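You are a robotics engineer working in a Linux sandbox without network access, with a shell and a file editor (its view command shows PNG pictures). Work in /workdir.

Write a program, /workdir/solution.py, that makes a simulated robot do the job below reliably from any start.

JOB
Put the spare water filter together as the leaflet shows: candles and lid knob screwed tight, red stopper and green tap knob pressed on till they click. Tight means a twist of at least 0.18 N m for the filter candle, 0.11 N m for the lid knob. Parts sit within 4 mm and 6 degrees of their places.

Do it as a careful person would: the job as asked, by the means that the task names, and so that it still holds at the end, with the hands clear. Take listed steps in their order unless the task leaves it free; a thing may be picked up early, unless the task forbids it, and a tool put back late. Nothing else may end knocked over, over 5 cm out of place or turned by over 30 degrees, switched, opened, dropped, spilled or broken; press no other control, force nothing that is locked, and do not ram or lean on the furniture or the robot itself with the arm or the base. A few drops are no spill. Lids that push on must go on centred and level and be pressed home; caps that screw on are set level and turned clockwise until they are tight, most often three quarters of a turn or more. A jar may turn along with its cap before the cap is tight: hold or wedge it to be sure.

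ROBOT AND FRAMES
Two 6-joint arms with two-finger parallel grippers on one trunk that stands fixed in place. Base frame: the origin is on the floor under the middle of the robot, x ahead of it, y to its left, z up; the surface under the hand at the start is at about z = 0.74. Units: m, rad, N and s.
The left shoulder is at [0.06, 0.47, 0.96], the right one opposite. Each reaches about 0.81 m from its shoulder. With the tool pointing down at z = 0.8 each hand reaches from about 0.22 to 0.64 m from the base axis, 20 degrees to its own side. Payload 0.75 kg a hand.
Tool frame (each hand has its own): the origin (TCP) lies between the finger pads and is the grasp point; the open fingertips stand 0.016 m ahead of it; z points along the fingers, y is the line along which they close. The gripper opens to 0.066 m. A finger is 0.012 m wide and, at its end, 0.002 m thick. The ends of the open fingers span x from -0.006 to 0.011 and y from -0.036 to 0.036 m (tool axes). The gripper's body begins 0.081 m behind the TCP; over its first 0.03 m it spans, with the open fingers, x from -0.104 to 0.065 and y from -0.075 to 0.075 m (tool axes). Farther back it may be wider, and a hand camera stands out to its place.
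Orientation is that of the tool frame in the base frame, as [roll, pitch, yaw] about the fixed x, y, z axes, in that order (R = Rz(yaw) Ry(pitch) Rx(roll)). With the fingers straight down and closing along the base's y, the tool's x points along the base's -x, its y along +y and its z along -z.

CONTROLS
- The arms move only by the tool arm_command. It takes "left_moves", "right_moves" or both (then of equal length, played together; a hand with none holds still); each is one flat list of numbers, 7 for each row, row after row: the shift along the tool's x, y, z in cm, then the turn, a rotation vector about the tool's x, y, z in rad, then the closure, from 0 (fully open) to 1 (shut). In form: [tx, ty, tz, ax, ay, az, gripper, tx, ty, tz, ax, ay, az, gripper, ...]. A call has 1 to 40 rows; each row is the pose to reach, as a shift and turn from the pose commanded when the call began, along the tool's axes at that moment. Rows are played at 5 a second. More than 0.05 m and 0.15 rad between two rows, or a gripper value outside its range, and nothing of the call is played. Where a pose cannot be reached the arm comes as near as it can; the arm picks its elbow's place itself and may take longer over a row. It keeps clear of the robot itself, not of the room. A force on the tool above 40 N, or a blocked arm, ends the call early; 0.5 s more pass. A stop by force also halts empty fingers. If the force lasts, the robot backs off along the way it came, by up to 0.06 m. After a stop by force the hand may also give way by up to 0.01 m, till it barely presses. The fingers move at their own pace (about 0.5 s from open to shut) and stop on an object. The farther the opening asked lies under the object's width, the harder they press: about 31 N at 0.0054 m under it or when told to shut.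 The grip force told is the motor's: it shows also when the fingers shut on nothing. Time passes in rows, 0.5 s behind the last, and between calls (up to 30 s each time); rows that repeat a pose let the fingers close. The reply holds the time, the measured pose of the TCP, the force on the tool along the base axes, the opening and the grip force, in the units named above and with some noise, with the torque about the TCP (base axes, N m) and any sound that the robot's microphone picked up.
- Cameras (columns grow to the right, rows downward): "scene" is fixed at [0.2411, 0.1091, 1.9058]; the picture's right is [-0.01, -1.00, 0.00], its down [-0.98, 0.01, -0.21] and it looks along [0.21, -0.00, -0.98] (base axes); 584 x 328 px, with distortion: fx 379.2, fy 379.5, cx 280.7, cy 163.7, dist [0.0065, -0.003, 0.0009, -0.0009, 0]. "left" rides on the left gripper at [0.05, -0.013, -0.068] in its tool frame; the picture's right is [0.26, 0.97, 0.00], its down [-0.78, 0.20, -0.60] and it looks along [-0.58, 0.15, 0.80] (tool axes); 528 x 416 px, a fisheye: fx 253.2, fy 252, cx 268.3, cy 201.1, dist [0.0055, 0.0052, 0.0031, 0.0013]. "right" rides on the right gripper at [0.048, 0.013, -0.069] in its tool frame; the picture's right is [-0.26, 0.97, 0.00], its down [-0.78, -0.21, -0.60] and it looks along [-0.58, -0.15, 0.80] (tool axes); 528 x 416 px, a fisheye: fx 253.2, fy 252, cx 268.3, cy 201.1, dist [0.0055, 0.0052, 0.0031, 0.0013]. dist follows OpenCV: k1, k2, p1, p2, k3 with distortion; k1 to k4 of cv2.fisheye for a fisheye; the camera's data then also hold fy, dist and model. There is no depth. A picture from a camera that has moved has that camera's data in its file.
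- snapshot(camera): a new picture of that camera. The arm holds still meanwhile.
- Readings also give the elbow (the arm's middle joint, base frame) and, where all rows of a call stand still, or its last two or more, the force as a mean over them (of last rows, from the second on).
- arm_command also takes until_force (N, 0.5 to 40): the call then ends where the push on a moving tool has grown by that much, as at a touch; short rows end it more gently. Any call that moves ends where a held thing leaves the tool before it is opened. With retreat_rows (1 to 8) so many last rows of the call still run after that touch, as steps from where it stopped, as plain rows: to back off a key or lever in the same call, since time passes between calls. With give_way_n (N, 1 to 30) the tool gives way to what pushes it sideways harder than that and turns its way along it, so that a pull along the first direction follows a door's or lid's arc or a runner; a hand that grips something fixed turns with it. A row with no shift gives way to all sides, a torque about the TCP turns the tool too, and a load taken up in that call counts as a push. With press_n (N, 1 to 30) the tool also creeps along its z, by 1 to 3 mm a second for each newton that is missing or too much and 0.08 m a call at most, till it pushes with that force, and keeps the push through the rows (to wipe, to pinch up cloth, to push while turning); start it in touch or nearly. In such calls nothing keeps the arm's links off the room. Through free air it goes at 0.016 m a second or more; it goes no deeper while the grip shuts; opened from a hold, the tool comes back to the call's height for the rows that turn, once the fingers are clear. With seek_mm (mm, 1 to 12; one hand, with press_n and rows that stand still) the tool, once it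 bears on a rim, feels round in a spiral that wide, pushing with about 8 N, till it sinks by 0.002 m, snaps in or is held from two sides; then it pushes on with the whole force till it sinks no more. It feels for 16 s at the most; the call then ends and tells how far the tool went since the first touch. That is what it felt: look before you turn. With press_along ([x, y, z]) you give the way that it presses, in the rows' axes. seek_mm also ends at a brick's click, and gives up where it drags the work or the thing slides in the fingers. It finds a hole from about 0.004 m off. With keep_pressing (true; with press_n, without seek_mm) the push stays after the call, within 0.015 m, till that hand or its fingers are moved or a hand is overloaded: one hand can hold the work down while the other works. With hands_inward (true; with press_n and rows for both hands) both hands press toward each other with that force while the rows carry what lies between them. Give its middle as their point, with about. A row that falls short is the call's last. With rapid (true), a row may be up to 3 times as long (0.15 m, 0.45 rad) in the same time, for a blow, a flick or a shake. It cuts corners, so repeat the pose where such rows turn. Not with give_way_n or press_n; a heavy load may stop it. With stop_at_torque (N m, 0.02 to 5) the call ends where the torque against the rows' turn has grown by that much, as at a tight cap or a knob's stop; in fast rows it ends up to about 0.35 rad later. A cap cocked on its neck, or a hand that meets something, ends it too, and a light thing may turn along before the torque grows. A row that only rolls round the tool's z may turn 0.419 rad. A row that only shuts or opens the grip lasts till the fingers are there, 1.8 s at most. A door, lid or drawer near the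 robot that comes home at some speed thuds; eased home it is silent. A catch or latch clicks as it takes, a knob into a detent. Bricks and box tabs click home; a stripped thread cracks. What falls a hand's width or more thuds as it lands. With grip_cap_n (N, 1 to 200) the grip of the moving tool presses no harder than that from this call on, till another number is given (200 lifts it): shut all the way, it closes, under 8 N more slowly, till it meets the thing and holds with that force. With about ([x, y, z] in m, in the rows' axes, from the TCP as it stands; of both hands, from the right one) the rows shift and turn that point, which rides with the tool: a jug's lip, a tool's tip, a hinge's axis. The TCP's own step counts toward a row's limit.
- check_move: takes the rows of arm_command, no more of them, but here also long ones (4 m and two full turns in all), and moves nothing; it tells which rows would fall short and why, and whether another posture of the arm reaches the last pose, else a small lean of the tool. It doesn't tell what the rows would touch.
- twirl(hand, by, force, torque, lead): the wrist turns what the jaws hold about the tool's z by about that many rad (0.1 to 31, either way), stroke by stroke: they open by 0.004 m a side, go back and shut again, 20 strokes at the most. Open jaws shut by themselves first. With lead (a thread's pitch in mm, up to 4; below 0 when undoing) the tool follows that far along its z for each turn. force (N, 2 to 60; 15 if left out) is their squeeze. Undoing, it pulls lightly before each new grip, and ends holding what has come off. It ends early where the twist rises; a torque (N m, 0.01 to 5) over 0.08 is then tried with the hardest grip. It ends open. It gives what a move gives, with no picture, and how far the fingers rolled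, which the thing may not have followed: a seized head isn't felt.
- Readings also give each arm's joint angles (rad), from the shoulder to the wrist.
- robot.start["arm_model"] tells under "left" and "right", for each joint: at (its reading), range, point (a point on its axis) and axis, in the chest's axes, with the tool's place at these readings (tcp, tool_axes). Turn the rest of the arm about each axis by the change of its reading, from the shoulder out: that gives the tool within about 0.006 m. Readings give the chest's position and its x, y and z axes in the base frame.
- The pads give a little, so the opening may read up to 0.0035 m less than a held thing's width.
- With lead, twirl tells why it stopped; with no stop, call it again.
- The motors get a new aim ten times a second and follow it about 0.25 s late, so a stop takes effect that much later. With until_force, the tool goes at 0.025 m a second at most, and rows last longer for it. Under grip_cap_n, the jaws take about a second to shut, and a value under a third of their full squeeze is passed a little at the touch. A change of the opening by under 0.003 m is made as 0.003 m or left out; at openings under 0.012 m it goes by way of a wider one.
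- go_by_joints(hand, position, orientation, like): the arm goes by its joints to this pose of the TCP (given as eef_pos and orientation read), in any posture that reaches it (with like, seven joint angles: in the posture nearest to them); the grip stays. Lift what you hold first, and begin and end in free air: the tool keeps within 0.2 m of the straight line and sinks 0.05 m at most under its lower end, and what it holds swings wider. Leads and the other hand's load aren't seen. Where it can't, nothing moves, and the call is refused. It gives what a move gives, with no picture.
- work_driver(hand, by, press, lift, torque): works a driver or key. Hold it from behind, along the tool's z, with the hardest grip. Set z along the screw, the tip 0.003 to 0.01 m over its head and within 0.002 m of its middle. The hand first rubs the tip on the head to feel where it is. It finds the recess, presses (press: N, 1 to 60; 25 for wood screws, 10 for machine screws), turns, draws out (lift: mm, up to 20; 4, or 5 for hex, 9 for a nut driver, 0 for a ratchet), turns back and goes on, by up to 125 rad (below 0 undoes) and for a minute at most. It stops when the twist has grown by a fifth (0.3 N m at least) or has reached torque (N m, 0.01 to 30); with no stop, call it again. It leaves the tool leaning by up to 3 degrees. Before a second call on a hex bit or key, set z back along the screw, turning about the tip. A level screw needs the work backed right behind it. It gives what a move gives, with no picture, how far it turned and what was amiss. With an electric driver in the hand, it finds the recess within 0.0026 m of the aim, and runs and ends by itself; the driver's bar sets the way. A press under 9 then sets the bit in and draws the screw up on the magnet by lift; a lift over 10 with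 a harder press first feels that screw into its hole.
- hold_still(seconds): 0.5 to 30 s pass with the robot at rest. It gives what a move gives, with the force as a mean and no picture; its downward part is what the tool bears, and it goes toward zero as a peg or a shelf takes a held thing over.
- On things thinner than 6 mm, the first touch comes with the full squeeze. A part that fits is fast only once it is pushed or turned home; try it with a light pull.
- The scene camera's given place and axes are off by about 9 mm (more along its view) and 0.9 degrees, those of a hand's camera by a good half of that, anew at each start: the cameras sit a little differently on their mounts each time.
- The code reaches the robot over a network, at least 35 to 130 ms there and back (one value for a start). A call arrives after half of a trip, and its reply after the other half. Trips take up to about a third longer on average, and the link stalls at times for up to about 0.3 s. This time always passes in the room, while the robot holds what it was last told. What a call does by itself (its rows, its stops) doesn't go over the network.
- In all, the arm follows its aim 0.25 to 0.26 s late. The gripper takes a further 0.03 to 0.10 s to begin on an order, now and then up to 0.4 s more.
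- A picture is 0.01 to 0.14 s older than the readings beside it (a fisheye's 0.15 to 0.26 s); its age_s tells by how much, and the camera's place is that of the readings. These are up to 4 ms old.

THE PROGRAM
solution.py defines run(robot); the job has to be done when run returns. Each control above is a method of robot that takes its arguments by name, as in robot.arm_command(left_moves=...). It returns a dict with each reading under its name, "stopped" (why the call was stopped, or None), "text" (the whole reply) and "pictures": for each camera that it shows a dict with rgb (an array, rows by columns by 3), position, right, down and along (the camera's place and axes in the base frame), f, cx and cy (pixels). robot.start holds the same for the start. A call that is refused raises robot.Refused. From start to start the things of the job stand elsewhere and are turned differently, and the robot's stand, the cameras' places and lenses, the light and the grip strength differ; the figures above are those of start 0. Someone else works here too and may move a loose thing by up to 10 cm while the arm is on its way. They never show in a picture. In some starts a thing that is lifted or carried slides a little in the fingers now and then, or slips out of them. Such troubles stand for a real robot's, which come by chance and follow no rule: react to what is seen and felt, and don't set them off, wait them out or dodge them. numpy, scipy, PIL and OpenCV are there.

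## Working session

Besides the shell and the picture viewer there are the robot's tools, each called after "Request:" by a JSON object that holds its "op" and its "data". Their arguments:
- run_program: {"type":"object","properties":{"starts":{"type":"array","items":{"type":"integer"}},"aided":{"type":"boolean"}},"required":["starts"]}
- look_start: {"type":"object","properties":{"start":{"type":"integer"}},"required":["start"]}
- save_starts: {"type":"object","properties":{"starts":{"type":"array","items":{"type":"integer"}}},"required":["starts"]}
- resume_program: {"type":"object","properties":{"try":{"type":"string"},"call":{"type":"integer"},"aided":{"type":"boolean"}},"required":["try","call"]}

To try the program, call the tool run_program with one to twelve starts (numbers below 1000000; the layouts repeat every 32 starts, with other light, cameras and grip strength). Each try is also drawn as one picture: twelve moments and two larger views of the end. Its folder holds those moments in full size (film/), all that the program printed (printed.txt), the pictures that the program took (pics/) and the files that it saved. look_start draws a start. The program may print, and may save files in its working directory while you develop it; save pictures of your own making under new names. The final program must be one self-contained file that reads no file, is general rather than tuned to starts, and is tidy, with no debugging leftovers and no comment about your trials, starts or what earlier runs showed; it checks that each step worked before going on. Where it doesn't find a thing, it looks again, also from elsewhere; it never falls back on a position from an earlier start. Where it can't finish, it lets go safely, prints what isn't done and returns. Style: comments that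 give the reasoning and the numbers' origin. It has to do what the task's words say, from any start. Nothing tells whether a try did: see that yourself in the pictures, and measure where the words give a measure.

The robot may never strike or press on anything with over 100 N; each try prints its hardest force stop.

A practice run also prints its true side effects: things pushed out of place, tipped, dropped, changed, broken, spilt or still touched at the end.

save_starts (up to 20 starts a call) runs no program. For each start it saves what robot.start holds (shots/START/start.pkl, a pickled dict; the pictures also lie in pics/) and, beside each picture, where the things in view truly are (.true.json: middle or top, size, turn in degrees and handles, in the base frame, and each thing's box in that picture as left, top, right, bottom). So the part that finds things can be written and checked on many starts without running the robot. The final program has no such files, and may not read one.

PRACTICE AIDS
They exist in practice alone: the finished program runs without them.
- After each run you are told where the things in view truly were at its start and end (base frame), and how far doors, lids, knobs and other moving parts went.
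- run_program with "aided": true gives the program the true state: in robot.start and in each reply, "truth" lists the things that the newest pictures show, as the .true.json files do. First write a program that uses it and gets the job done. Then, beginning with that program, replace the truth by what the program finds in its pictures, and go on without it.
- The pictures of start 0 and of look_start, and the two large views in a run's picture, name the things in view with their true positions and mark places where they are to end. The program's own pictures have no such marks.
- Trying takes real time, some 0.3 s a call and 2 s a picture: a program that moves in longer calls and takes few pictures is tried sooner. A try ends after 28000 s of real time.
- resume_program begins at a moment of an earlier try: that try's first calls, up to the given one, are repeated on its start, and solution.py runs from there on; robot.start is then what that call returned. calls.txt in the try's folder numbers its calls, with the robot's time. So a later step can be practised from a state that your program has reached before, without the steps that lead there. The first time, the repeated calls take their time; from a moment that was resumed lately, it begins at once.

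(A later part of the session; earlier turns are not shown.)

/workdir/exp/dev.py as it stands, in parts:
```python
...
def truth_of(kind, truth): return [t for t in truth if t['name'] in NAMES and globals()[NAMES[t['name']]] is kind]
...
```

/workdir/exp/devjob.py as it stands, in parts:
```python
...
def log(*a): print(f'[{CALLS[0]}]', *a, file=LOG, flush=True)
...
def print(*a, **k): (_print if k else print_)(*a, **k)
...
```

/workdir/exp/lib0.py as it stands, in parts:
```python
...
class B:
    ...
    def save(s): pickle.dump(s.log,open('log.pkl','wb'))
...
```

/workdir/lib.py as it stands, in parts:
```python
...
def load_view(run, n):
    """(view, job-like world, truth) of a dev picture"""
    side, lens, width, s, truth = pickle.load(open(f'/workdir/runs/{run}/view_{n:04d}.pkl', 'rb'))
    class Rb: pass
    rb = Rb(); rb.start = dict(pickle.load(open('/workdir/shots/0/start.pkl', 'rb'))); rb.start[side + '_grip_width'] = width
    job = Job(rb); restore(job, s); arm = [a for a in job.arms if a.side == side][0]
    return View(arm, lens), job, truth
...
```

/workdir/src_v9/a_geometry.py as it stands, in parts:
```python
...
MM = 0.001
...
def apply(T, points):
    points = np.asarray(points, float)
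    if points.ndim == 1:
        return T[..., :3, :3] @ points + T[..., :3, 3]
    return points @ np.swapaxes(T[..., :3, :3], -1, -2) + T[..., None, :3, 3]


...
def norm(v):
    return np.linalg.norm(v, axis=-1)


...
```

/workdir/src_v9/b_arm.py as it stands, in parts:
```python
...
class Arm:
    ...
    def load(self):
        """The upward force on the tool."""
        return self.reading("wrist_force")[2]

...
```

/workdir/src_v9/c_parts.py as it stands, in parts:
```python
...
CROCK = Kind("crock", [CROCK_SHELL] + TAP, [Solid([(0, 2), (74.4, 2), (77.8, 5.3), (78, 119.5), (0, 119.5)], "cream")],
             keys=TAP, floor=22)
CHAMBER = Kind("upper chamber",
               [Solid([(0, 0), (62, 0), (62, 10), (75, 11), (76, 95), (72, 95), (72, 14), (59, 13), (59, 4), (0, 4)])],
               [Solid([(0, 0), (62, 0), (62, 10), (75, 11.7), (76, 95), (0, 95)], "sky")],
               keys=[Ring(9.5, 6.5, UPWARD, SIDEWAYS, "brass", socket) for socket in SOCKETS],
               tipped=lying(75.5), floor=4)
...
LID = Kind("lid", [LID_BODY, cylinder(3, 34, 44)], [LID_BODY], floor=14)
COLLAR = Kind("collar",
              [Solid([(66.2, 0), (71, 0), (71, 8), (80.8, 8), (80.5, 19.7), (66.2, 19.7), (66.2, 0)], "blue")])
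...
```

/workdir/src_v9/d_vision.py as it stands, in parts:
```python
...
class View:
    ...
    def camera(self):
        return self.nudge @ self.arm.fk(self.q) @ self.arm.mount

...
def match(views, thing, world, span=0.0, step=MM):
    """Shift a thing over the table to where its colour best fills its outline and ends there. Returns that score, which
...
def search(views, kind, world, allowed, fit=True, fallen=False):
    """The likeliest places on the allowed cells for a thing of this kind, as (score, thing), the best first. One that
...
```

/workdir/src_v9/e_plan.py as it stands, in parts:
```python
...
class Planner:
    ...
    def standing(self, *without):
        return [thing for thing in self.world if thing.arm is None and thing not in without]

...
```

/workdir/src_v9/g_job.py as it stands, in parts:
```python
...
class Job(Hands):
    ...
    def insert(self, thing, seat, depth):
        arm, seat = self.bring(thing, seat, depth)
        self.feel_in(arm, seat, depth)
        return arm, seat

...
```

```bash
cd /workdir && ls runs/037_start159 | head -30; ls runs/037_start159/pics | tail -50 | head -30; sed -n 998,1008p runs/037_start159/calls.txt | cut -c1-400; awk -F'[][]' '$2>=2350' runs/037_start155/log.txt | grep -v ">> arm_command" | cut -c1-240 | head -70
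```

```text
calls.txt
ck_0.pkl
ck_1.pkl
ck_2.pkl
ck_3.pkl
ck_4.pkl
ck_5.pkl
ck_6.pkl
ck_7.pkl
film
film.png
log.txt
pics
printed.txt
solution.py
view_0005.pkl
view_0008.pkl
view_0011.pkl
view_0014.pkl
view_0017.pkl
view_0020.pkl
view_0023.pkl
view_0027.pkl
view_0031.pkl
view_0036.pkl
view_0039.pkl
view_0042.pkl
view_0045.pkl
view_0048.pkl
view_0051.pkl
813_left.json
813_left.png
816_left.json
816_left.png
822_right.json
822_right.png
825_right.json
825_right.png
829_right.json
829_right.png
833_right.json
833_right.png
841_right.json
841_right.png
860_right.json
860_right.png
866_right.json
866_right.png
896_right.json
896_right.png
901_right.json
901_right.png
904_right.json
904_right.png
908_right.json
908_right.png
914_right.json
914_right.png
917_right.json
917_right.png
998 1143.1 s arm_command
999 1144.3 s arm_command
1000 1145.4 s arm_command
1001 1146.6 s arm_command
1002 1147.3 s arm_command
1003 1149.0 s arm_command
1004 1150.1 s arm_command
1005 1150.8 s arm_command
1006 1152.0 s arm_command
1007 1153.7 s arm_command
1008 1156.8 s arm_command
[2357]  lower 9.0 F 9 held seal -0.4 -1.5 2.1 tilt 1/2 | seal in upper chamber: 29.2 -12.1 10.0 tilt 2 yaw 66/-86
[2360]  let_go seal -1.4 -0.3 0.1 seal in upper chamber: 29.2 -12.1 8.0 tilt 0 yaw 66/-86
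[2371]   saw upper chamber -1.2 0.1 0.7 yaw -0.4 score 0.80 n 282 moved 0.3/0.2
[2371]   saw seal -0.6 -0.0 0.6 score 0.34 n 100 moved 0.9/0.0
[2371] STACK [359. -66.] -88.0 t0 | cartridge 1 -0 60 | collar -1 1 122 | chamber -0 2 169 y2 | seal -30 -11 130 | seal 30 -9 130 | knob 1 -120 66 | stopper -2 38 146
[2371] CHECKPOINT 9 t=2794 real=4584 in calls=4406 cpu=126 mem=560
[2371] STEP screw the first candle in
[2371]  next_move candle right lean 2 cost 11.2 from [ 0.532 -0.47 ] -> None [ 0.532 -0.471  0.758]
[2378]   saw candle 0.1 -0.4 -1.4 tilt 92/92 score 0.78 n 121 moved 2.6/0.7
[2384]  lower -1.2 F 1
[2386]  close candle w 31.2 relax moved [ 0.2 -0.   0.1] close moved [-0.2 -0.1 -0. ] F 1
[2386]  grasp candle width 31.2 tool miss [ 0.2  0.5 -1.1]
[2389]   saw held candle -2.7 -0.5 3.0 tilt 94/93 score 0.52 n 151 moved 5.1/1.2
[2396]   saw held candle -3.3 -0.8 5.8 tilt 95/90 score 0.68 n 159 moved 3.3/3.1
[2396]   slide accepted candle -3.3 -0.8 5.8 tilt 95/90
[2401]  lower 7.0 F 5 held candle -3.1 0.0 3.7 tilt 91/90 | 
[2404]  let_go candle -2.5 0.6 0.4 tilt 92/92 
[2404]  next_move candle right lean 46 cost 8.2 from [ 0.531 -0.513] -> holder [ 0.36  -0.448  0.747]
[2414]   saw holder -2.1 -0.9 1.0 yaw -1.0 score 0.93 n 64 moved 2.7/0.2
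[2423]   saw candle -1.5 3.9 2.3 tilt 91/92 score 0.77 n 111 moved 4.0/0.4
[2432]  lower -0.3 F 1
[2434]  close candle w 31.7 relax moved [ 1.1 -0.1 -1.1] close moved [-0.8  0.1  0. ] F 0
[2434]  grasp candle width 31.7 tool miss [ 0.3 -0.3 -1.4]
[2437]   saw held candle -2.2 2.4 3.9 tilt 93/91 score 0.25 n 64 moved 1.8/2.1
[2443]   saw held candle -3.3 0.7 2.8 tilt 1/2 score 0.63 n 66 moved 4.4/1.2
[2443]   slide accepted candle -3.3 0.7 2.8 tilt 1/2
[2443]   saw holder -2.1 -0.9 0.7 yaw -0.9 score 0.82 n 32 moved 0.3/0.1
[2451]  lower 15.1 F 12 held candle -3.3 0.4 2.2 tilt 0/2 | candle in holder: 65.0 -0.1 57.0 tilt 2 yaw 112/-89
[2463]  lower 6.6 F 10 held candle -3.1 0.3 2.7 tilt 1/2 | candle in holder: 62.0 0.9 48.0 tilt 2 yaw 111/-89
[2466]  let_go candle -4.9 1.7 1.1 candle in holder: 63.0 -0.1 48.0 tilt 0 yaw 112/-89
[2466]  next_move candle right lean 0 cost 0.2 from [ 0.359 -0.451] -> upper chamber [ 0.338 -0.039  0.866]
[2476]   saw upper chamber -1.9 1.0 1.2 yaw -0.3 score 0.70 n 231 moved 1.3/0.2
[2484]   saw candle -3.3 -0.5 -0.5 score 0.56 n 93 moved 3.2/0.4
[2493]  lower -1.3 F 1
[2495]  close candle w 31.7 relax moved [ 0.  -0.   0.1] close moved [0.2 0.7 0.1] F 0
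[2495]  grasp candle width 31.7 tool miss [-1.3  0.6 -1.1]
[2498]   saw held candle -2.8 -0.0 2.1 score 0.43 n 91 moved 2.9/0.5
[2505]   saw held candle 0.2 -0.4 4.1 tilt 1/2 score 0.48 n 93 moved 1.0/0.7
[2505]   saw upper chamber -1.8 0.6 1.1 yaw -0.2 score 0.84 n 111 moved 0.4/0.1
[2519]  lower 13.9 F 7 held candle 0.2 -0.4 5.6 | candle in upper chamber: -30.1 -11.4 49.0 tilt 0 yaw 47/-85
[2519] MISHAP the candle does not find its thread; trying again
[2523]   saw held candle 0.6 -0.9 4.4 score 0.39 n 94 moved 1.5/0.2
[2523]   slide accepted candle 0.6 -0.9 4.4
[2530]   saw held candle -2.8 0.9 3.2 tilt 1/1 score 0.65 n 94 moved 0.3/0.6
[2530]   saw holder -1.3 0.9 0.8 yaw 0.1 score 0.13 n 1 moved 0.2/0.0
[2544]  lower 7.1 F 7 held candle -3.0 0.8 3.5 tilt 0/1 | candle in holder: -62.0 0.0 48.0 tilt 1 yaw 168/-90
[2547]  let_go candle -1.4 1.8 1.4 candle in holder: -62.0 0.0 48.0 tilt 0 yaw 168/-90
[2547]  next_move candle right lean 0 cost 0.2 from [ 0.358 -0.327] -> upper chamber [ 0.337 -0.038  0.867]
[2560]   saw upper chamber 0.9 -1.8 0.2 yaw -0.3 score 0.87 n 312 moved 1.3/0.9
[2566]   saw candle -1.4 -0.8 -1.0 score 0.70 n 82 moved 3.6/0.3
[2571]  lower 0.5 F 1
[2573]  close candle w 31.7 relax moved [-1.1 -0.4 -0. ] close moved [0.1 0.  0.1] F 1
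[2573]  grasp candle width 31.7 tool miss [-1.7 -2.   0.6]
[2576]   saw held candle -3.0 -0.6 1.6 tilt 0/1 score 0.54 n 95 moved 2.7/0.6
[2582]   saw held candle 0.8 -0.2 3.8 tilt 1/1 score 0.48 n 95 moved 2.5/0.6
[2582]   slide accepted candle 0.8 -0.2 3.8 tilt 1/1
[2582]   saw upper chamber -0.6 -0.7 0.4 yaw -0.3 score 0.81 n 115 moved 1.8/0.1
[2593]  lower 13.2 F 10 held candle 0.6 -0.5 4.1 | candle in upper chamber: -30.1 -11.4 49.0 tilt 0 yaw 47/-85
[2593] MISHAP the candle does not find its thread; trying again
[2597]   saw held candle 1.1 -1.0 4.3 score 0.37 n 96 moved 1.0/0.3
[2604]   saw held candle -2.8 0.3 3.8 tilt 1/1 score 0.63 n 96 moved 0.5/0.4
[2604]   saw holder 0.6 2.9 1.2 yaw -1.2 score 0.59 n 32 moved 1.6/0.3
[2617]  lower 15.2 F 10 held candle -3.2 0.6 3.1 tilt 1/1 | candle in holder: -65.9 6.2 57.0 tilt 1 yaw -168/-89
[2631]  lower 15.5 F 7 held candle -3.0 0.0 3.4 tilt 0/1 | candle in holder: -64.9 8.1 57.0 tilt 1 yaw -168/-89
[2642]  lower 15.0 F 9 held candle -2.9 0.2 2.8 tilt 0/1 | candle in holder: -66.9 6.2 57.0 tilt 1 yaw -167/-89
[2659]  lower 15.2 F 10 held candle -3.3 0.0 3.0 tilt 0/1 | candle in holder: -66.9 5.2 57.0 tilt 1 yaw -168/-89
[2678]  lower 6.7 F 6 held candle -2.7 1.0 3.5 tilt 1/2 | candle in holder: -62.0 1.0 48.0 tilt 2 yaw -168/-90
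[2681]  let_go candle -1.2 0.8 1.8 candle in holder: -62.0 0.0 48.0 tilt 0 yaw -168/-90
[2681]  next_move candle right lean 0 cost 0.2 from [ 0.357 -0.328] -> upper chamber [ 0.336 -0.037  0.866]
[2693]   saw upper chamber 0.8 -1.6 0.4 yaw -0.1 score 0.88 n 310 moved 3.3/0.3
```

```bash
cd /workdir && for r in 037 033; do for d in runs/${r}_start*; do echo -n "$d: "; grep -E "lower .* held seal.*seal in upper|let_go seal.*seal in upper" $d/log.txt | awk '{ if ($2=="lower") {for(i=1;i<=NF;i++) if ($i=="chamber:") printf "%s(%s,%s,%s) ", $3, $(i+1), $(i+2), $(i+3)} else {for(i=1;i<=NF;i++) if ($i=="chamber:") printf "=> %s | ", $(i+3)} }' | cut -c1-420; echo; done; done
```

```text
runs/037_start152: 6.8(-29.7,-12.5,10.0) => 8.0 | 8.3(29.8,-11.7,12.0) => 8.0 | 

runs/037_start153: 
runs/037_start154: 8.8(-28.6,-12.0,13.0) => 8.0 | 

runs/037_start155: 10.6(-30.8,-10.9,13.0) 11.7(-31.6,-6.8,14.0) 11.5(-32.6,-7.7,14.0) 10.8(-31.8,-10.8,13.0) 10.8(-30.8,-10.9,13.0) 10.7(-29.8,-10.9,12.0) 10.8(-29.8,-9.9,13.0) 11.6(-30.5,-5.9,14.0) 11.7(-32.5,-6.7,14.0) 12.0(-34.8,-9.6,14.0) 11.9(-33.8,-9.7,14.0) 10.8(-31.9,-11.8,13.0) 10.7(-31.0,-12.9,13.0) 10.6(-28.9,-12.0,12.0) 12.1(-27.8,-10.1,14.0) 11.9(-27.7,-9.1,14.0) 11.8(-30.6,-6.9,14.0) 10.6(-30.8,-9.9,12.0) 12.2(-30.7,-8.9,

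runs/037_start156: 6.5(-28.4,-11.5,10.0) => 8.0 | 8.7(29.4,-12.0,12.0) => 8.0 | 

runs/037_start157: 8.3(-29.1,-11.6,12.0) => 8.0 | 8.0(29.1,-11.5,11.0) => 8.0 | 

runs/037_start158: 6.6(-29.0,-12.0,10.0) => 8.0 | 7.5(30.0,-12.0,11.0) => 8.0 | 

runs/037_start159: 
runs/037_start160: 4.9(-30.4,-12.6,8.0) => 8.0 | 8.2(29.6,-11.5,12.0) => 8.0 | 

runs/037_start161: 8.1(-29.0,-12.0,11.0) => 8.0 | 8.2(30.0,-11.0,11.0) => 8.0 | 

runs/037_start162: 7.4(-30.8,-12.5,10.0) => 8.0 | 7.3(29.2,-12.5,11.0) => 8.0 | 

runs/037_start163: 
runs/033_start140: 6.8(-30.2,-10.5,10.0) => 8.0 | 5.6(29.8,-11.5,9.0) => 8.0 | 

runs/033_start141: 5.2(-30.4,-11.6,8.0) => 8.0 | 5.1(28.7,-12.5,8.0) => 8.0 | 

runs/033_start142: 7.0(-29.2,-11.6,10.0) => 8.0 | 5.3(29.5,-11.8,9.0) => 8.0 | 

runs/033_start143: 5.2(-29.8,-12.5,10.0) => 8.0 | 5.9(29.2,-11.5,9.0) => 8.0 | 

runs/033_start144: 6.6(-28.6,-13.0,10.0) => 8.0 | 5.0(30.4,-11.9,8.0) => 8.0 | 

runs/033_start145: 5.8(-29.8,-11.8,9.0) => 8.0 | 8.8(29.1,-11.0,12.0) => 8.0 | 

runs/033_start146: 6.0(-29.6,-11.5,10.0) => 8.0 | 5.1(29.4,-12.6,9.0) => 8.0 | 

runs/033_start147: 5.2(-30.0,-11.6,9.0) => 8.0 | 5.2(30.1,-11.2,9.0) => 8.0 | 

runs/033_start148: 5.0(-30.0,-11.1,8.0) => 8.0 | 5.0(29.1,-11.7,9.0) => 8.0 | 

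runs/033_start149: 5.5(-29.2,-12.1,8.0) => 8.0 | 5.2(19.4,-7.0,21.0) 

runs/033_start150: 4.7(-31.3,-10.9,8.0) => 8.0 | 7.6(29.6,-11.2,11.0) => 8.0 | 

runs/033_start151: 5.6(-29.4,-12.6,9.0) => 8.0 | 4.8(30.7,-12.4,8.0) => 8.0 | 
```

```bash
cd /workdir && for r in 028 029 033 037; do echo "run $r: takes:"; cat runs/${r}_start*/log.txt | grep -E "^\[[0-9]+\]  grasp " | awk '{n=$3; if ($4!="width") n=n" "$4; c[n]++} END {for (k in c) printf "%s=%d ", k, c[k]; print ""}'; grep -E "slipped out" runs/${r}_start*/log.txt | grep MISHAP | cut -c1-130; done; grep -h "left the tool" runs/03[13]_start*/log.txt | cut -c1-200 | head -20
```

```text
run 028: takes:
crock=10 lid knob=28 lid=7 cartridge=10 stopper=30 upper chamber=17 candle=51 seal=23 tap knob=17 collar=10 
run 029: takes:
crock=9 lid knob=27 lid=10 cartridge=9 stopper=26 upper chamber=12 candle=44 seal=20 tap knob=14 collar=9 
run 033: takes:
crock=13 lid knob=39 lid=10 cartridge=12 stopper=35 upper chamber=19 candle=62 seal=33 tap knob=18 collar=12 
runs/033_start149/log.txt:[797] MISHAP the seal slipped out of the fingers; trying again
runs/033_start150/log.txt:[1573] MISHAP the lid knob slipped out of the fingers; trying again
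run 037: takes:
crock=12 lid knob=31 lid=7 cartridge=12 stopper=30 upper chamber=21 candle=42 seal=27 tap knob=10 collar=11 
runs/037_start154/log.txt:[334] MISHAP the collar slipped out of the fingers; trying again
[741]    >> arm_command {} stopped in row 3 (right hand): the held thing left the tool
[479]    >> arm_command {} stops so far: 2, the hardest at 43 N | stopped in row 6 (left hand): the held thing left the tool
[479] MISHAP the left arm was stopped: stopped in row 6 (left hand): the held thing left the tool; the commanded pose is now the measured one; trying again
[792]    >> arm_command {} stops so far: 2, the hardest at 43 N | stopped in row 7 (right hand): the held thing left the tool
[1265]    >> arm_command {} stopped in row 1 (right hand): the held thing left the tool
[944]    >> arm_command {} stopped in row 6 (right hand): the held thing left the tool
[944] MISHAP the right arm was stopped: stopped in row 6 (right hand): the held thing left the tool; the commanded pose is now the measured one; trying again
[1176]    >> arm_command {} stopped in row 6 (right hand): the held thing left the tool
[1176] MISHAP the right arm was stopped: stopped in row 6 (right hand): the held thing left the tool; the commanded pose is now the measured one; trying again
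[878]    >> arm_command {} heard: thud | stopped in row 8 (right hand): the held thing left the tool
[878] MISHAP the right arm was stopped: stopped in row 8 (right hand): the held thing left the tool; the commanded pose is now the measured one; trying again
[119]    >> arm_command {} stopped in row 7 (left hand): the held thing left the tool
[119] MISHAP the left arm was stopped: stopped in row 7 (left hand): the held thing left the tool; the commanded pose is now the measured one; trying again
[681]    >> arm_command {} heard: thud | stopped in row 10 (right hand): the held thing left the tool
[681] MISHAP the right arm was stopped: stopped in row 10 (right hand): the held thing left the tool; the commanded pose is now the measured one; trying again
[784]    >> arm_command {} stopped in row 8 (right hand): the held thing left the tool
```

```bash
cd /workdir && python3 - <<'E'
from PIL import Image
ims=[Image.open(f'runs/037_start159/pics/{n}') for n in sorted(__import__('os').listdir('runs/037_start159/pics')) if n.endswith('png') and n.split('_')[0] in ('991','1010','1013','1016')]
print(len(ims))
import os
print([n for n in sorted(os.listdir('runs/037_start159/pics')) if n.endswith('png') and 985<int(n.split('_')[0])<1025])
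W=Image.new('RGB',(528*2,416*2))
for k,i in enumerate(ims[:4]): W.paste(i,(528*(k%2),416*(k//2)))
W.save('v/a.png')
E
```

```text
1
['1007_right.png', '1013_right.png', '987_right.png', '993_right.png']
```

```bash
cd /workdir && grep -H "left the tool" runs/028_start*/log.txt runs/029_start*/log.txt runs/033_start*/log.txt runs/037_start*/log.txt | grep ">>" | cut -c1-160; for f in $(grep -l "left the tool" runs/028_start*/log.txt runs/029_start*/log.txt runs/033_start*/log.txt runs/037_start*/log.txt); do echo $f; grep -B4 -m1 "left the tool" $f | cut -c1-150 | head -4; done; python3 - <<'E'
from PIL import Image
W=Image.new('RGB',(528*2,416*2))
for k,n in enumerate(['987_right.png', '993_right.png','1007_right.png', '1013_right.png']): W.paste(Image.open('runs/037_start159/pics/'+n),(528*(k%2),416*(k//2)))
W.save('v/a.png')
E
```

```text
runs/029_start102/log.txt:[893]    >> arm_command {} stopped in row 7 (right hand): the held thing left the tool
runs/029_start118/log.txt:[1587]    >> arm_command {} stopped in row 5 (left hand): the held thing left the tool
runs/029_start118/log.txt:[1632]    >> arm_command {} heard: thud | stopped in row 11 (left hand): the held thing left the tool
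runs/029_start97/log.txt:[797]    >> arm_command {} heard: thud | stopped in row 11 (right hand): the held thing left the tool
runs/033_start143/log.txt:[878]    >> arm_command {} heard: thud | stopped in row 8 (right hand): the held thing left the tool
runs/033_start147/log.txt:[119]    >> arm_command {} stopped in row 7 (left hand): the held thing left the tool
runs/033_start149/log.txt:[681]    >> arm_command {} heard: thud | stopped in row 10 (right hand): the held thing left the tool
runs/033_start149/log.txt:[784]    >> arm_command {} stopped in row 8 (right hand): the held thing left the tool
runs/037_start154/log.txt:[334]    >> arm_command {} stopped in row 6 (left hand): the held thing left the tool
runs/029_start102/log.txt
[887]  lower -0.2 F -0
[889]  close candle w 33.2 relax moved [ 0.7 -0.2 -0.8] close moved [-1.1 -0.3 -0.2] F 0
[889]  grasp candle width 33.2 tool miss [-0.4 -0.9 -1.2]
[892]   saw held candle 2.1 0.1 -1.2 score 0.44 n 95 moved 1.1/0.3
runs/029_start118/log.txt
[1581]  lower -0.6 F 2
[1583]  close lid w 20.7 relax moved [-0.4  0.1  0.2] close moved [ 0.2 -0.4  0.6] F 5
[1583]  grasp lid width 20.7 tool miss [-1.1  0.   0.2]
[1586]   saw held lid -8.0 -1.1 0.3 tilt 1/1 score 0.61 n 65 moved 0.7/0.1
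runs/029_start97/log.txt
[790]  lower -0.1 F 1
[792]  close seal w 8.4 relax moved [2.2 0.9 2.2] close moved [ 0.3 -0.1  0.5] F 0
[792]  grasp seal width 8.4 tool miss [2.5 0.9 2.6]
[795]   saw held seal 0.4 -0.3 0.2 score 0.74 n 60 moved 3.6/0.4
runs/033_start143/log.txt
[871]  lower -0.8 F 1
[873]  close seal w 8.4 relax moved [-0.2  0.1  0. ] close moved [-0.1  0.5  0.2] F 0
[873]  grasp seal width 8.4 tool miss [-0.6  0.6 -0.6]
[876]   saw held seal -4.6 0.1 0.8 tilt 0/1 score 0.86 n 68 moved 1.8/0.4
runs/033_start147/log.txt
[113]  lower -0.7 F 2
[115]  close lid knob w 30.8 relax moved [-0.1  0.1 -0.1] close moved [-0.3 -0.  -0. ] F 0
[115]  grasp lid knob width 30.8 tool miss [-1.7 -0.1 -0.8]
[118]   saw held lid knob -2.0 1.5 1.6 tilt 1/1 score 0.77 n 42 moved 3.4/0.1
runs/033_start149/log.txt
[674]  lower 0.3 F 1
[676]  close seal w 8.7 relax moved [ 0.8  0.8 -0.2] close moved [0.  0.4 0.1] F -0
[676]  grasp seal width 8.7 tool miss [1.5 2.5 0.2]
[679]   saw held seal 0.6 0.9 0.0 tilt 0/1 score 0.77 n 56 moved 3.1/0.4
runs/037_start154/log.txt
[323]   saw collar -3.8 1.5 0.1 score 0.85 n 125 moved 0.6/0.3
[331]  lower -2.0 F 1
[333]  close collar w 14.9 relax moved [ 0.5 -0.2 -0. ] close moved [ 0.6 -0.4  0.2] F 0
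[333]  grasp collar width 14.9 tool miss [-0.6  0.4 -1.8]
```

View /workdir/v/a.png

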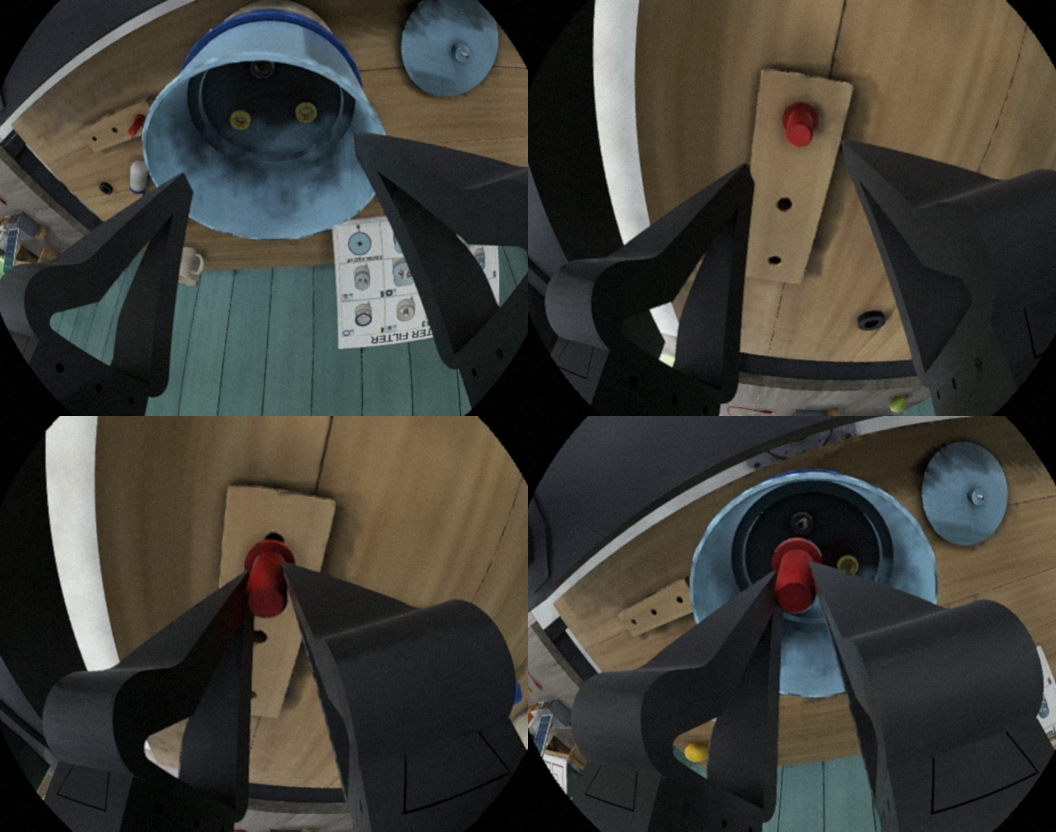

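```bash
cd /workdir && ls runs/037_start159 | grep -E "view_(099|10[0-2])"; cat exp/v1.py; python3 - <<'E'
import pickle,sys
sys.path.insert(0,'/workdir')
from PIL import Image
import glob
fs=[f for f in sorted(glob.glob('runs/037_start159/view_*.pkl')) if 990<=int(f[-8:-4])<=1023]
W=Image.new('RGB',(528*3,416*2))
for k,f in enumerate(fs[:6]):
    try:
        d=pickle.load(open(f,'rb')); W.paste(Image.fromarray(d[1]['rgb']),(528*(k%3),416*(k//3)))
    except Exception as e: print(f,e)
W.save('v/a.png')
E
```

```text
view_0991.pkl
view_1013.pkl
view_1016.pkl
view_1022.pkl
from lib import *
import sys
ims=[]
for spec in sys.argv[1:]:
    run,n,k,name=spec.split(':'); name=name.replace('_',' ')
    ns=[int(f[-8:-4]) for f in sorted(glob.glob(f'runs/{run}/view_*.pkl')) if int(f[-8:-4])<=int(n)][-int(k):]
    for i in ns:
        v,job,tt=load_view(run,i); ts=truth_of(KINDS[name],tt or [])
        if not ts: print('no truth',i); continue
        p=v.project(apply(inv(v.camera),np.array(ts[0]['centre']))[None])[0]
        H=70; im=np.pad(v.lens['rgb'],((H,H),(H,H),(0,0))); x,y=np.clip(p,0,[527,415]).astype(int)
        im=cv2.resize(im[y:y+2*H,x:x+2*H],None,fx=2.5,fy=2.5,interpolation=cv2.INTER_CUBIC)
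        ims.append((255*(im/255)**0.7).astype(np.uint8))
sheet(ims,4)
```

View /workdir/v/a.png

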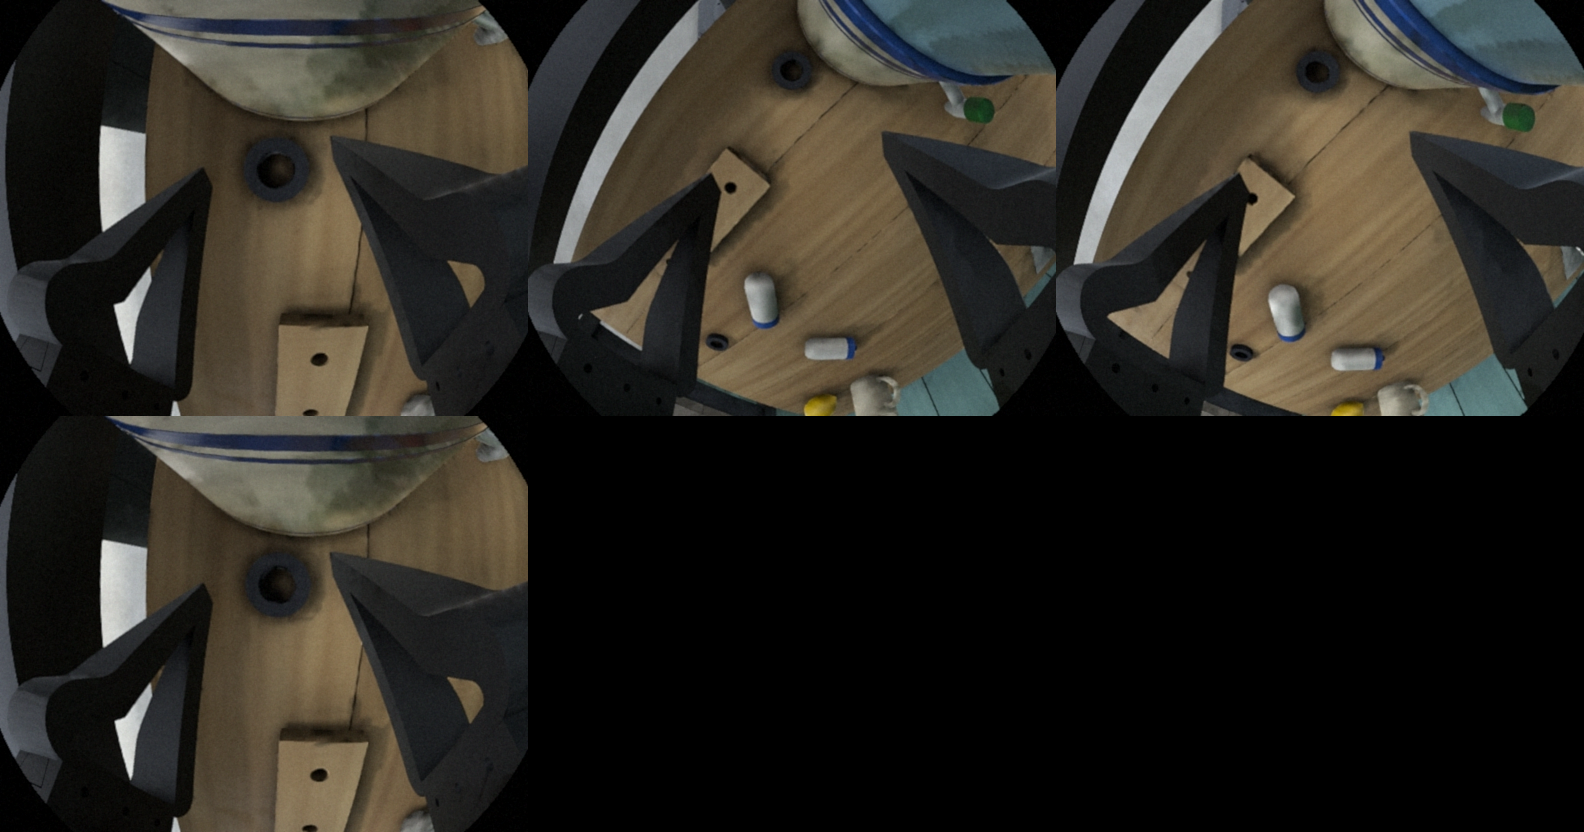

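```bash
cd /workdir && grep -h -i "seal" runs/017_start*/log.txt runs/018_start*/log.txt 2>/dev/null | grep -i "width" | head -5; cat lib.py; python3 - <<'E'
import pickle
s=pickle.load(open('shots/0/start.pkl','rb'))
for j in s['arm_model']['right']['joints'] if 'joints' in s['arm_model']['right'] else [s['arm_model']['right']]: print(j)
E
awk -F'[][]' '$2>=255 && $2<=580' runs/037_start159/log.txt | grep -v ">> arm_command" | grep cartridge | cut -c1-200 | head -40
```

```text
[98]  take seal width 9.1 tool miss [0.1 1.  0.1] (16s)
[96]  take seal width 8.7 tool miss [-0.  -1.   0.1] (13s)
[157]  take seal width 9.3 tool miss [ 0.3  0.8 -2. ] (15s)
[97]  take seal width 9.0 tool miss [ 0.1 -0.1  1.4] (12s)
[155]  take seal width 8.7 tool miss [0.7 0.6 1.6] (13s)
import glob
exec(''.join(open(f).read() for f in sorted(glob.glob('/workdir/src/*.py'))+['/workdir/exp/dev.py']))
import os
def load_view(run, n):
    """(view, job-like world, truth) of a dev picture"""
    side, lens, width, s, truth = pickle.load(open(f'/workdir/runs/{run}/view_{n:04d}.pkl', 'rb'))
    class Rb: pass
    rb = Rb(); rb.start = dict(pickle.load(open('/workdir/shots/0/start.pkl', 'rb'))); rb.start[side + '_grip_width'] = width
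    job = Job(rb); restore(job, s); arm = [a for a in job.arms if a.side == side][0]
    return View(arm, lens), job, truth
_d = open('/workdir/exp/devjob.py').read()
KINDS = {k.name: k for k in (CROCK, CHAMBER, LID, COLLAR, CARTRIDGE, SEAL, TAP_KNOB, LID_KNOB, STOPPER, CANDLE, HOLDER, LEAFLET)}
exec(_d[_d.index('ALL_HOLDS ='):_d.index('# ---- end of shared')])
def load_ck(path):
    class Rb: pass
    rb = Rb(); rb.start = dict(pickle.load(open('/workdir/shots/0/start.pkl', 'rb'))); job = Job(rb); restore(job, pickle.load(open('/workdir/runs/' + path, 'rb')))
    return job
def survey_of(run):
    fs = sorted(glob.glob(f'/workdir/runs/{run}/view_*.pkl'))[:18]
    class Rb: pass
    rb = Rb(); rb.start = dict(pickle.load(open('/workdir/shots/0/start.pkl', 'rb'))); job = Job(rb); views = []; truth = {}
    for f in fs:
        side, lens, width, s, tt = pickle.load(open(f, 'rb'))
        views.append(View([a for a in job.arms if a.side == side][0], lens))
    from truth import truth as T_
    return job, views, T_(int(run.split('start')[1]) % 32)
{'at': [0.96604, 0.56165, 0.0, 1.02276, 0.0, 1.5769, 0.96028], 'range': [[-3.05433, 3.05433], [-1.81514, 1.22173], [0.0, 0.0], [0.03491, 3.10669], [-3.05433, 3.05433], [-1.8326, 2.19911], [-3.05433, 3.05433]], 'point': [[0.06, -0.47, -0.0481], [0.06, -0.47, 0.0], [0.06, -0.47, 0.0], [0.1795, -0.2971, 0.2222], [0.2932, -0.1326, 0.2195], [0.35, -0.0503, 0.2181], [0.3489, -0.052, 0.1134]], 'axis': [[0.0, 0.0, 1.0], [-0.8227, 0.5685, 0.0], [0.0, 0.0, 0.0], [-0.8227, 0.5685, 0.0], [0.5685, 0.8226, -0.0135], [-0.8227, 0.5685, -0.0001], [-0.0111, -0.0161, -0.9998]], 'slides': [False, False, False, False, False, False, False], 'tcp': [0.3479, -0.0535, 0.0184], 'tool_axes': [[-0.9999, -0.0049, 0.0103], [-0.0051, 0.9999, -0.0161], [-0.0103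, -0.0161, -0.9998]]}
[260]   saw held cartridge 1.2 0.9 16.5 score 0.35 n 98 moved 4.2/0.9
[282]  lower 22.2 F 29 held cartridge 0.9 1.0 17.6 | cartridge in crock: -0.4 0.0 60.0 tilt 0 yaw 174/87
[301]  lower 21.9 F 26 held cartridge 2.1 0.8 17.3 | cartridge in crock: -1.4 -0.0 60.0 tilt 0 yaw 172/87
[313]  lower 21.9 F 14 held cartridge 1.1 0.3 17.3 | cartridge in crock: 1.6 0.1 60.0 tilt 0 yaw 174/87
[329]  lower 21.8 F 24 held cartridge 1.3 0.0 17.3 | cartridge in crock: 0.6 0.1 60.0 tilt 0 yaw 174/87
[341]  lower 22.2 F 12 held cartridge 0.7 0.2 17.6 tilt 0/1 | cartridge in crock: -0.4 0.0 60.0 tilt 1 yaw 174/87
[351]  lower 22.1 F 16 held cartridge 1.4 0.6 17.6 tilt 0/1 | cartridge in crock: -1.4 -0.0 60.0 tilt 1 yaw 174/87
[371]  lower 22.0 F 20 held cartridge 1.4 -0.4 16.5 tilt 1/2 | cartridge in crock: -2.3 -1.1 61.0 tilt 2 yaw 173/87
[384]  lower 21.6 F 11 held cartridge 2.8 -0.5 16.0 tilt 1/2 | cartridge in crock: -0.3 -2.0 61.0 tilt 2 yaw 173/87
[396]  lower 22.1 F 7 held cartridge 2.7 1.0 16.6 tilt 0/3 | cartridge in crock: 0.7 -1.9 61.0 tilt 3 yaw 174/87
[409]  lower 21.6 F 11 held cartridge 1.6 0.0 17.0 | cartridge in crock: 1.2 0.1 60.0 tilt 0 yaw 174/86
[422]  lower 21.5 F 12 held cartridge 1.6 0.7 16.9 | cartridge in crock: -1.7 -1.1 60.0 tilt 0 yaw 173/86
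[437]  lower 21.8 F 13 held cartridge 0.8 -0.2 17.3 tilt 1/1 | cartridge in crock: -0.8 0.0 60.0 tilt 1 yaw 174/86
[448]  lower 22.3 F 12 held cartridge 0.2 -0.6 16.7 tilt 1/3 | cartridge in crock: -1.8 -0.1 61.0 tilt 3 yaw 173/86
[460]  lower 23.5 F 3 held cartridge -0.5 -0.3 16.9 tilt 1/4 | cartridge in crock: -1.0 2.0 62.0 tilt 4 yaw 173/86
[473]  lower 22.1 F 8 held cartridge 0.6 -0.1 16.5 tilt 0/2 | cartridge in crock: -1.7 -1.1 61.0 tilt 2 yaw 173/86
[484]  lower 21.7 F 13 held cartridge 1.5 -0.1 17.2 tilt 1/1 | cartridge in crock: -0.7 -1.0 60.0 tilt 1 yaw 173/86
[502]  lower 21.6 F 14 held cartridge 2.0 -0.4 16.0 tilt 1/2 | cartridge in crock: 0.3 -1.9 61.0 tilt 2 yaw 173/86
[504] MISHAP the cartridge does not go in; trying again
[508]   saw held cartridge 1.9 0.9 13.1 tilt 2/1 score 0.45 n 98 moved 4.1/1.3
[508]   slide accepted cartridge 1.9 0.9 13.1 tilt 2/1
[518]   saw held cartridge 0.5 0.1 1.5 tilt 2/2 score 0.79 n 99 moved 11.0/1.7
[518]   slide accepted cartridge 0.5 0.1 1.5 tilt 2/2
[524]  lower 4.9 F 6 held cartridge 0.6 0.1 1.9 tilt 1/1 | 
[527]  let_go cartridge -0.4 -0.1 0.0 
[527]  next_move cartridge left lean 0 cost 0.2 from [0.38  0.059] -> crock [ 0.301 -0.047  0.762]
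[545]   saw cartridge 1.8 0.5 0.9 score 0.84 n 100 moved 2.4/0.8
[555]  close cartridge w 41.7 relax moved [ 0.1  0.2 -0.6] close moved [-0.1  0.3 -0.1] F 1
[555]  grasp cartridge width 41.7 tool miss [ 1.3  0.6 -0.3]
[558]   saw held cartridge 1.7 -0.1 1.2 tilt 1/1 score 0.76 n 99 moved 0.8/0.2
[566]   saw held cartridge 0.5 -1.1 1.2 tilt 1/1 score 0.67 n 97 moved 0.2/0.3
[577]  lower 6.4 F 5 held cartridge 0.6 -0.6 1.7 | cartridge in crock: 1.2 0.1 60.0 tilt 0 yaw -138/86
[580]  let_go cartridge 0.6 -0.1 0.3 cartridge in crock: 1.2 0.1 60.0 tilt 0 yaw -138/86
```

```bash
cd /workdir && cat exp/dev.py | head -60; for r in 028 029 031 032 033 037; do cat runs/${r}_start*/log.txt | grep -A12 "next_move.* pinch" | grep -E "next_move.*pinch| grasp |MISHAP" | awk '/next_move/ {p=$3" "$4; next} p {print p, ($2=="grasp" ? "ok" : $0); p=""}'; done | cut -c1-100 | sed 's/\[[0-9]*\]//' | sort | uniq -c
```

```text
def wrap(angle):
    return (angle + np.pi) % (2 * np.pi) - np.pi


# ---- development helpers
import pickle
np.set_printoptions(precision=4, suppress=True, linewidth=170)
CAL = {8: {'right': ([0.3, 0, 0.3, -1.5, 2.1, -0.1], [8.5, 0.8, 1.5, -2.2, -0.2, 1.5]), 'left': ([0.9, -0.1, 0.2, -3.2, -1.3, 1.9], [-1.9, -1.8, 0.6, 1.2, 3.7, -3.6])}}
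def set_cal(arm, s):
    o, b = CAL[s][arm.side]; arm.offsets = np.radians(o); arm.base = shift(*arm.shoulder) @ twist(np.array(b) * MM) @ shift(*-arm.shoulder)
def down(p, yaw=0., tilt=0.): return shift(*p) @ spin('z', yaw) @ spin('y', np.pi - tilt)
def tr(link, name): return [t for t in link.reply['truth'] if t['name'] == name]
def brief(link, name): return [(t['centre'], t['yaw'], t['tilt']) for t in tr(link, name)]
def extra(reply):
    return ' | '.join(l for l in reply['text'].split('\n') if not re.match(r'(left_|right_|chest|time|truth|right joints|left joints)', l))[:400]
NAMES = {'water filter leaflet': 'LEAFLET', 'filter crock': 'CROCK', 'upper chamber': 'CHAMBER', 'filter lid': 'LID', 'filter collar': 'COLLAR', 'mineral cartridge': 'CARTRIDGE', 'candle seal': 'SEAL', 'tap knob': 'TAP_KNOB', 'lid knob': 'LID_KNOB', 'blanking stopper': 'STOPPER', 'filter candle': 'CANDLE', 'candle holder': 'HOLDER'}
def truth_of(kind, truth): return [t for t in truth if t['name'] in NAMES and globals()[NAMES[t['name']]] is kind]
def miss(thing, truth, T=None):
    T = thing.T if T is None else T; m = apply(T, thing.kind.middle if thing.kind is not CROCK else [0, -0.026, 0.06]); ts = truth_of(thing.kind, truth)
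    if not ts: return f'{thing.name}: no truth'
    t = min(ts, key=lambda t: norm(m - t['centre'])); s = f"{thing.name} {' '.join('%.1f' % v for v in (m - t['centre']) / MM)}"
    if thing.kind in (CROCK, CHAMBER, HOLDER, LEAFLET): s += f" yaw {wrap(np.arctan2(T[1,0], T[0,0]) - t['yaw'] * DEG) / DEG:.1f}"
    if t['tilt'] or T[2, 2] < 0.9995: s += f" tilt {np.arccos(np.clip(T[2,2],-1,1)) / DEG:.0f}/{t['tilt']}"
    return s
def draw(view, world, S=2, reach=3):
    im = cv2.resize(view.lens['rgb'], None, fx=S, fy=S, interpolation=cv2.INTER_CUBIC)
    for st in [view.outline(t, world) for t in world if t.arm in (None, view.arm)] + [view.finger_outline()]:
        for colour, P, N in st:
            off, _, sight, found = view.edges(colour, P, N, reach)
            for p, s, f in zip(view.project(P), sight, found & (abs(off) < 2)):
                if s: cv2.circle(im, tuple(np.round((p * S + (S - 1) / 2) * 8).astype(int)), 7, (0, 255, 0) if f else (255, 0, 255), -1, cv2.LINE_AA, 3)
    return im[::-1, ::-1]
def sheet(ims, cols, out='/workdir/v/a.png', f=1):
    while len(ims) % cols: ims = ims + [ims[0] * 0]
    W = np.vstack([np.hstack(ims[i:i + cols]) for i in range(0, len(ims), cols)])
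    if f != 1: W = cv2.resize(W, None, fx=f, fy=f, interpolation=cv2.INTER_AREA)
    cv2.imwrite(out, W[..., ::-1])
def load_survey(run):
    start, log = pickle.load(open(f'/workdir/runs/{run}/log.pkl', 'rb'))
    class Rb: pass
    rb = Rb(); rb.start = start; link = Link(rb); arms = {h: Arm(link, h) for h in ('left', 'right')}
    return arms, [View(arms[h], p) for h, p, r in log], log[-1][2]['truth']
def load_old(run, arms=None):
    L = pickle.load(open(f'/workdir/runs/{run}/log.pkl', 'rb'))
    class Rb: pass
    rb = Rb(); rb.start = L[0][1]; link = Link(rb); arms = arms or {h: Arm(link, h) for h in ('left', 'right')}; views = []; r = rb.start
    for e in L:
        if e[0] != 'snap': r = e[-1]
        elif e[1] in arms and r[e[1] + '_grip_width'] > 0.064:
            v = View(arms[e[1]], e[2]['pictures'][e[1]])
            if v.q[4] < 1.95: views.append(v)
    return arms, views, r['truth']
def rectify(view, T, half, res=0.25, gamma=1., tick=10, lines=()):
    a = np.arange(-half[0], half[0], res) + res / 2; b = -(np.arange(-half[1], half[1], res) + res / 2)
    P = np.stack(np.meshgrid(a, b, [0]), -1)[:, :, 0] * MM
    im = (255 * (sample(view.lens['rgb'], view.project(apply(inv(view.camera) @ T, P)))) ** gamma).astype(np.uint8).copy()
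    px = lambda x, y: (int(round((x + half[0]) / res)), int(round((half[1] - y) / res)))
    for x in range(-int(half[0]) // tick * tick, int(half[0]) + 1, tick):
      7 candle right ok
      2 cartridge left ok
      8 seal right  MISHAP the fingers did not close on the seal; trying again
      4 seal right ok
      2 stopper right  MISHAP the fingers did not close on the stopper; trying again
      2 stopper right  MISHAP the hand met something on its way to the stopper; trying again
     15 stopper right ok
      8 tap knob  MISHAP the hand met something on its way to the tap knob; trying again
      3 tap knob ok
```

```bash
cd /workdir && grep -A8 "next_move seal.* pinch" runs/0{28,29,31,32,33}_start*/log.txt | grep -E "pinch| grasp " | cut -c1-170; grep -A8 "next_move stopper.* pinch" runs/0{28,29,31,32,33}_start*/log.txt | grep -E "MISHAP" | cut -c1-170
cat > exp/n1.py <<'E'
# how well does one view tell that a big neighbour is (not) where believed?
from lib import *
import sys
out=[]
for run in sys.argv[1:]:
    ns=[int(f[-8:-4]) for f in sorted(glob.glob(f'runs/{run}/view_*.pkl'))][18:]
    lines=open(f'runs/{run}/log.txt').read()
    for n in ns:
        if not re.search(rf'\[{n}\]   saw .*\n(.*>>.*\n)*\[\d+\]  lower', lines): continue
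        v,job,tt=load_view(run,n)
        if v.arm.held: continue
        for t in job.standing():
            if t.kind in (CROCK,CHAMBER,COLLAR,LID) and t.carrier is None and norm((t.middle-v.camera[:3,3])[:2])<0.3:
                b=t.T; s=match([v],t,job.world,10*MM,3.5*MM); k=t.in_sight; t.T=b
                ts=truth_of(t.kind,tt or []); m=apply(t.T,t.kind.middle if t.kind is not CROCK else [0,-0.026,0.06])
                off=norm(m-ts[0]['centre'])/MM if ts else -1
                if k>20: out.append((s,k,off,t.name,run,n))
out.sort()
print(len(out))
for o in out[:45]: print('%.2f n %.0f off %.0f %s %s %d'%o)
print('moved:')
for o in out:
    if o[2]>20: print('%.2f n %.0f off %.0f %s %s %d'%o)
E
PYTHONPATH=/workdir:$PYTHONPATH timeout 550 python3 exp/n1.py $(ls runs | grep -E "^037")
```

```text
runs/033_start141/log.txt:[739]  next_move seal right pinch lean 40 cost 6.3 from [ 0.759 -0.351] -> None [ 0.6  -0.36  0.74]
runs/033_start141/log.txt-[760]  grasp seal width 28.3 tool miss [ 0.9 -0.7  2. ]
runs/033_start144/log.txt:[591]  next_move seal right pinch lean 30 cost 4.6 from [ 0.259 -0.179] -> None [ 0.46 -0.24  0.74]
runs/033_start144/log.txt-[610]  grasp seal width 27.7 tool miss [0.2 0.5 0.6]
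runs/033_start149/log.txt:[709]  next_move seal right pinch lean 35 cost 4.6 from [ 0.442 -0.12 ] -> None [ 0.54 -0.14  0.74]
runs/033_start149/log.txt-[727]  grasp seal width 28.2 tool miss [-1.8 -0.4  0.6]
runs/029_start97/log.txt-[466] MISHAP the fingers did not close on the stopper; trying again
runs/029_start97/log.txt-[486] MISHAP the fingers did not close on the stopper; trying again
runs/029_start97/log.txt-[500] MISHAP the hand met something on its way to the stopper; trying again
runs/032_start138/log.txt-[485] MISHAP the hand met something on its way to the stopper; trying again
190
0.00 n 54 off 73 lid 037_start162 144
0.04 n 120 off 63 crock 037_start163 534
0.04 n 130 off 62 crock 037_start163 496
0.04 n 122 off 62 crock 037_start163 457
0.07 n 77 off 62 crock 037_start163 420
0.07 n 86 off 62 crock 037_start163 380
0.08 n 78 off 62 crock 037_start163 291
0.12 n 89 off 61 crock 037_start163 250
0.12 n 93 off 61 crock 037_start163 210
0.15 n 60 off 59 crock 037_start153 117
0.19 n 75 off 56 crock 037_start153 448
0.19 n 71 off 62 crock 037_start153 73
0.21 n 31 off 58 crock 037_start153 266
0.21 n 69 off 57 crock 037_start153 405
0.22 n 76 off 57 crock 037_start153 312
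0.22 n 69 off 59 crock 037_start153 160
0.22 n 69 off 57 crock 037_start153 359
0.27 n 31 off 4 crock 037_start158 1228
0.27 n 58 off 9 crock 037_start155 235
0.27 n 40 off 4 crock 037_start158 1183
0.31 n 96 off 2 crock 037_start161 677
0.33 n 36 off 4 crock 037_start158 1284
0.33 n 22 off 10 crock 037_start155 2322
0.34 n 84 off 2 crock 037_start161 617
0.36 n 21 off 7 crock 037_start156 794
0.38 n 101 off 4 crock 037_start152 1124
0.39 n 89 off 5 crock 037_start157 143
0.40 n 113 off 2 collar 037_start163 112
0.41 n 47 off 7 upper chamber 037_start153 266
0.41 n 78 off 7 crock 037_start156 1372
0.42 n 35 off 6 crock 037_start156 329
0.42 n 157 off 4 crock 037_start158 194
0.42 n 35 off 1 crock 037_start162 72
0.43 n 26 off 2 collar 037_start161 154
0.43 n 37 off 3 crock 037_start160 1265
0.43 n 182 off 7 crock 037_start159 887
0.45 n 39 off 3 crock 037_start152 1267
0.45 n 38 off 4 crock 037_start152 1349
0.46 n 91 off 6 upper chamber 037_start152 228
0.47 n 97 off 7 crock 037_start159 1225
0.47 n 40 off 8 crock 037_start155 652
0.47 n 25 off 4 crock 037_start157 276
0.47 n 38 off 5 collar 037_start154 70
0.48 n 37 off 4 crock 037_start154 455
0.48 n 46 off 7 upper chamber 037_start153 73
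moved:
0.00 n 54 off 73 lid 037_start162 144
0.04 n 120 off 63 crock 037_start163 534
0.04 n 130 off 62 crock 037_start163 496
0.04 n 122 off 62 crock 037_start163 457
0.07 n 77 off 62 crock 037_start163 420
0.07 n 86 off 62 crock 037_start163 380
0.08 n 78 off 62 crock 037_start163 291
0.12 n 89 off 61 crock 037_start163 250
0.12 n 93 off 61 crock 037_start163 210
0.15 n 60 off 59 crock 037_start153 117
0.19 n 75 off 56 crock 037_start153 448
0.19 n 71 off 62 crock 037_start153 73
0.21 n 31 off 58 crock 037_start153 266
0.21 n 69 off 57 crock 037_start153 405
0.22 n 76 off 57 crock 037_start153 312
0.22 n 69 off 59 crock 037_start153 160
0.22 n 69 off 57 crock 037_start153 359
```

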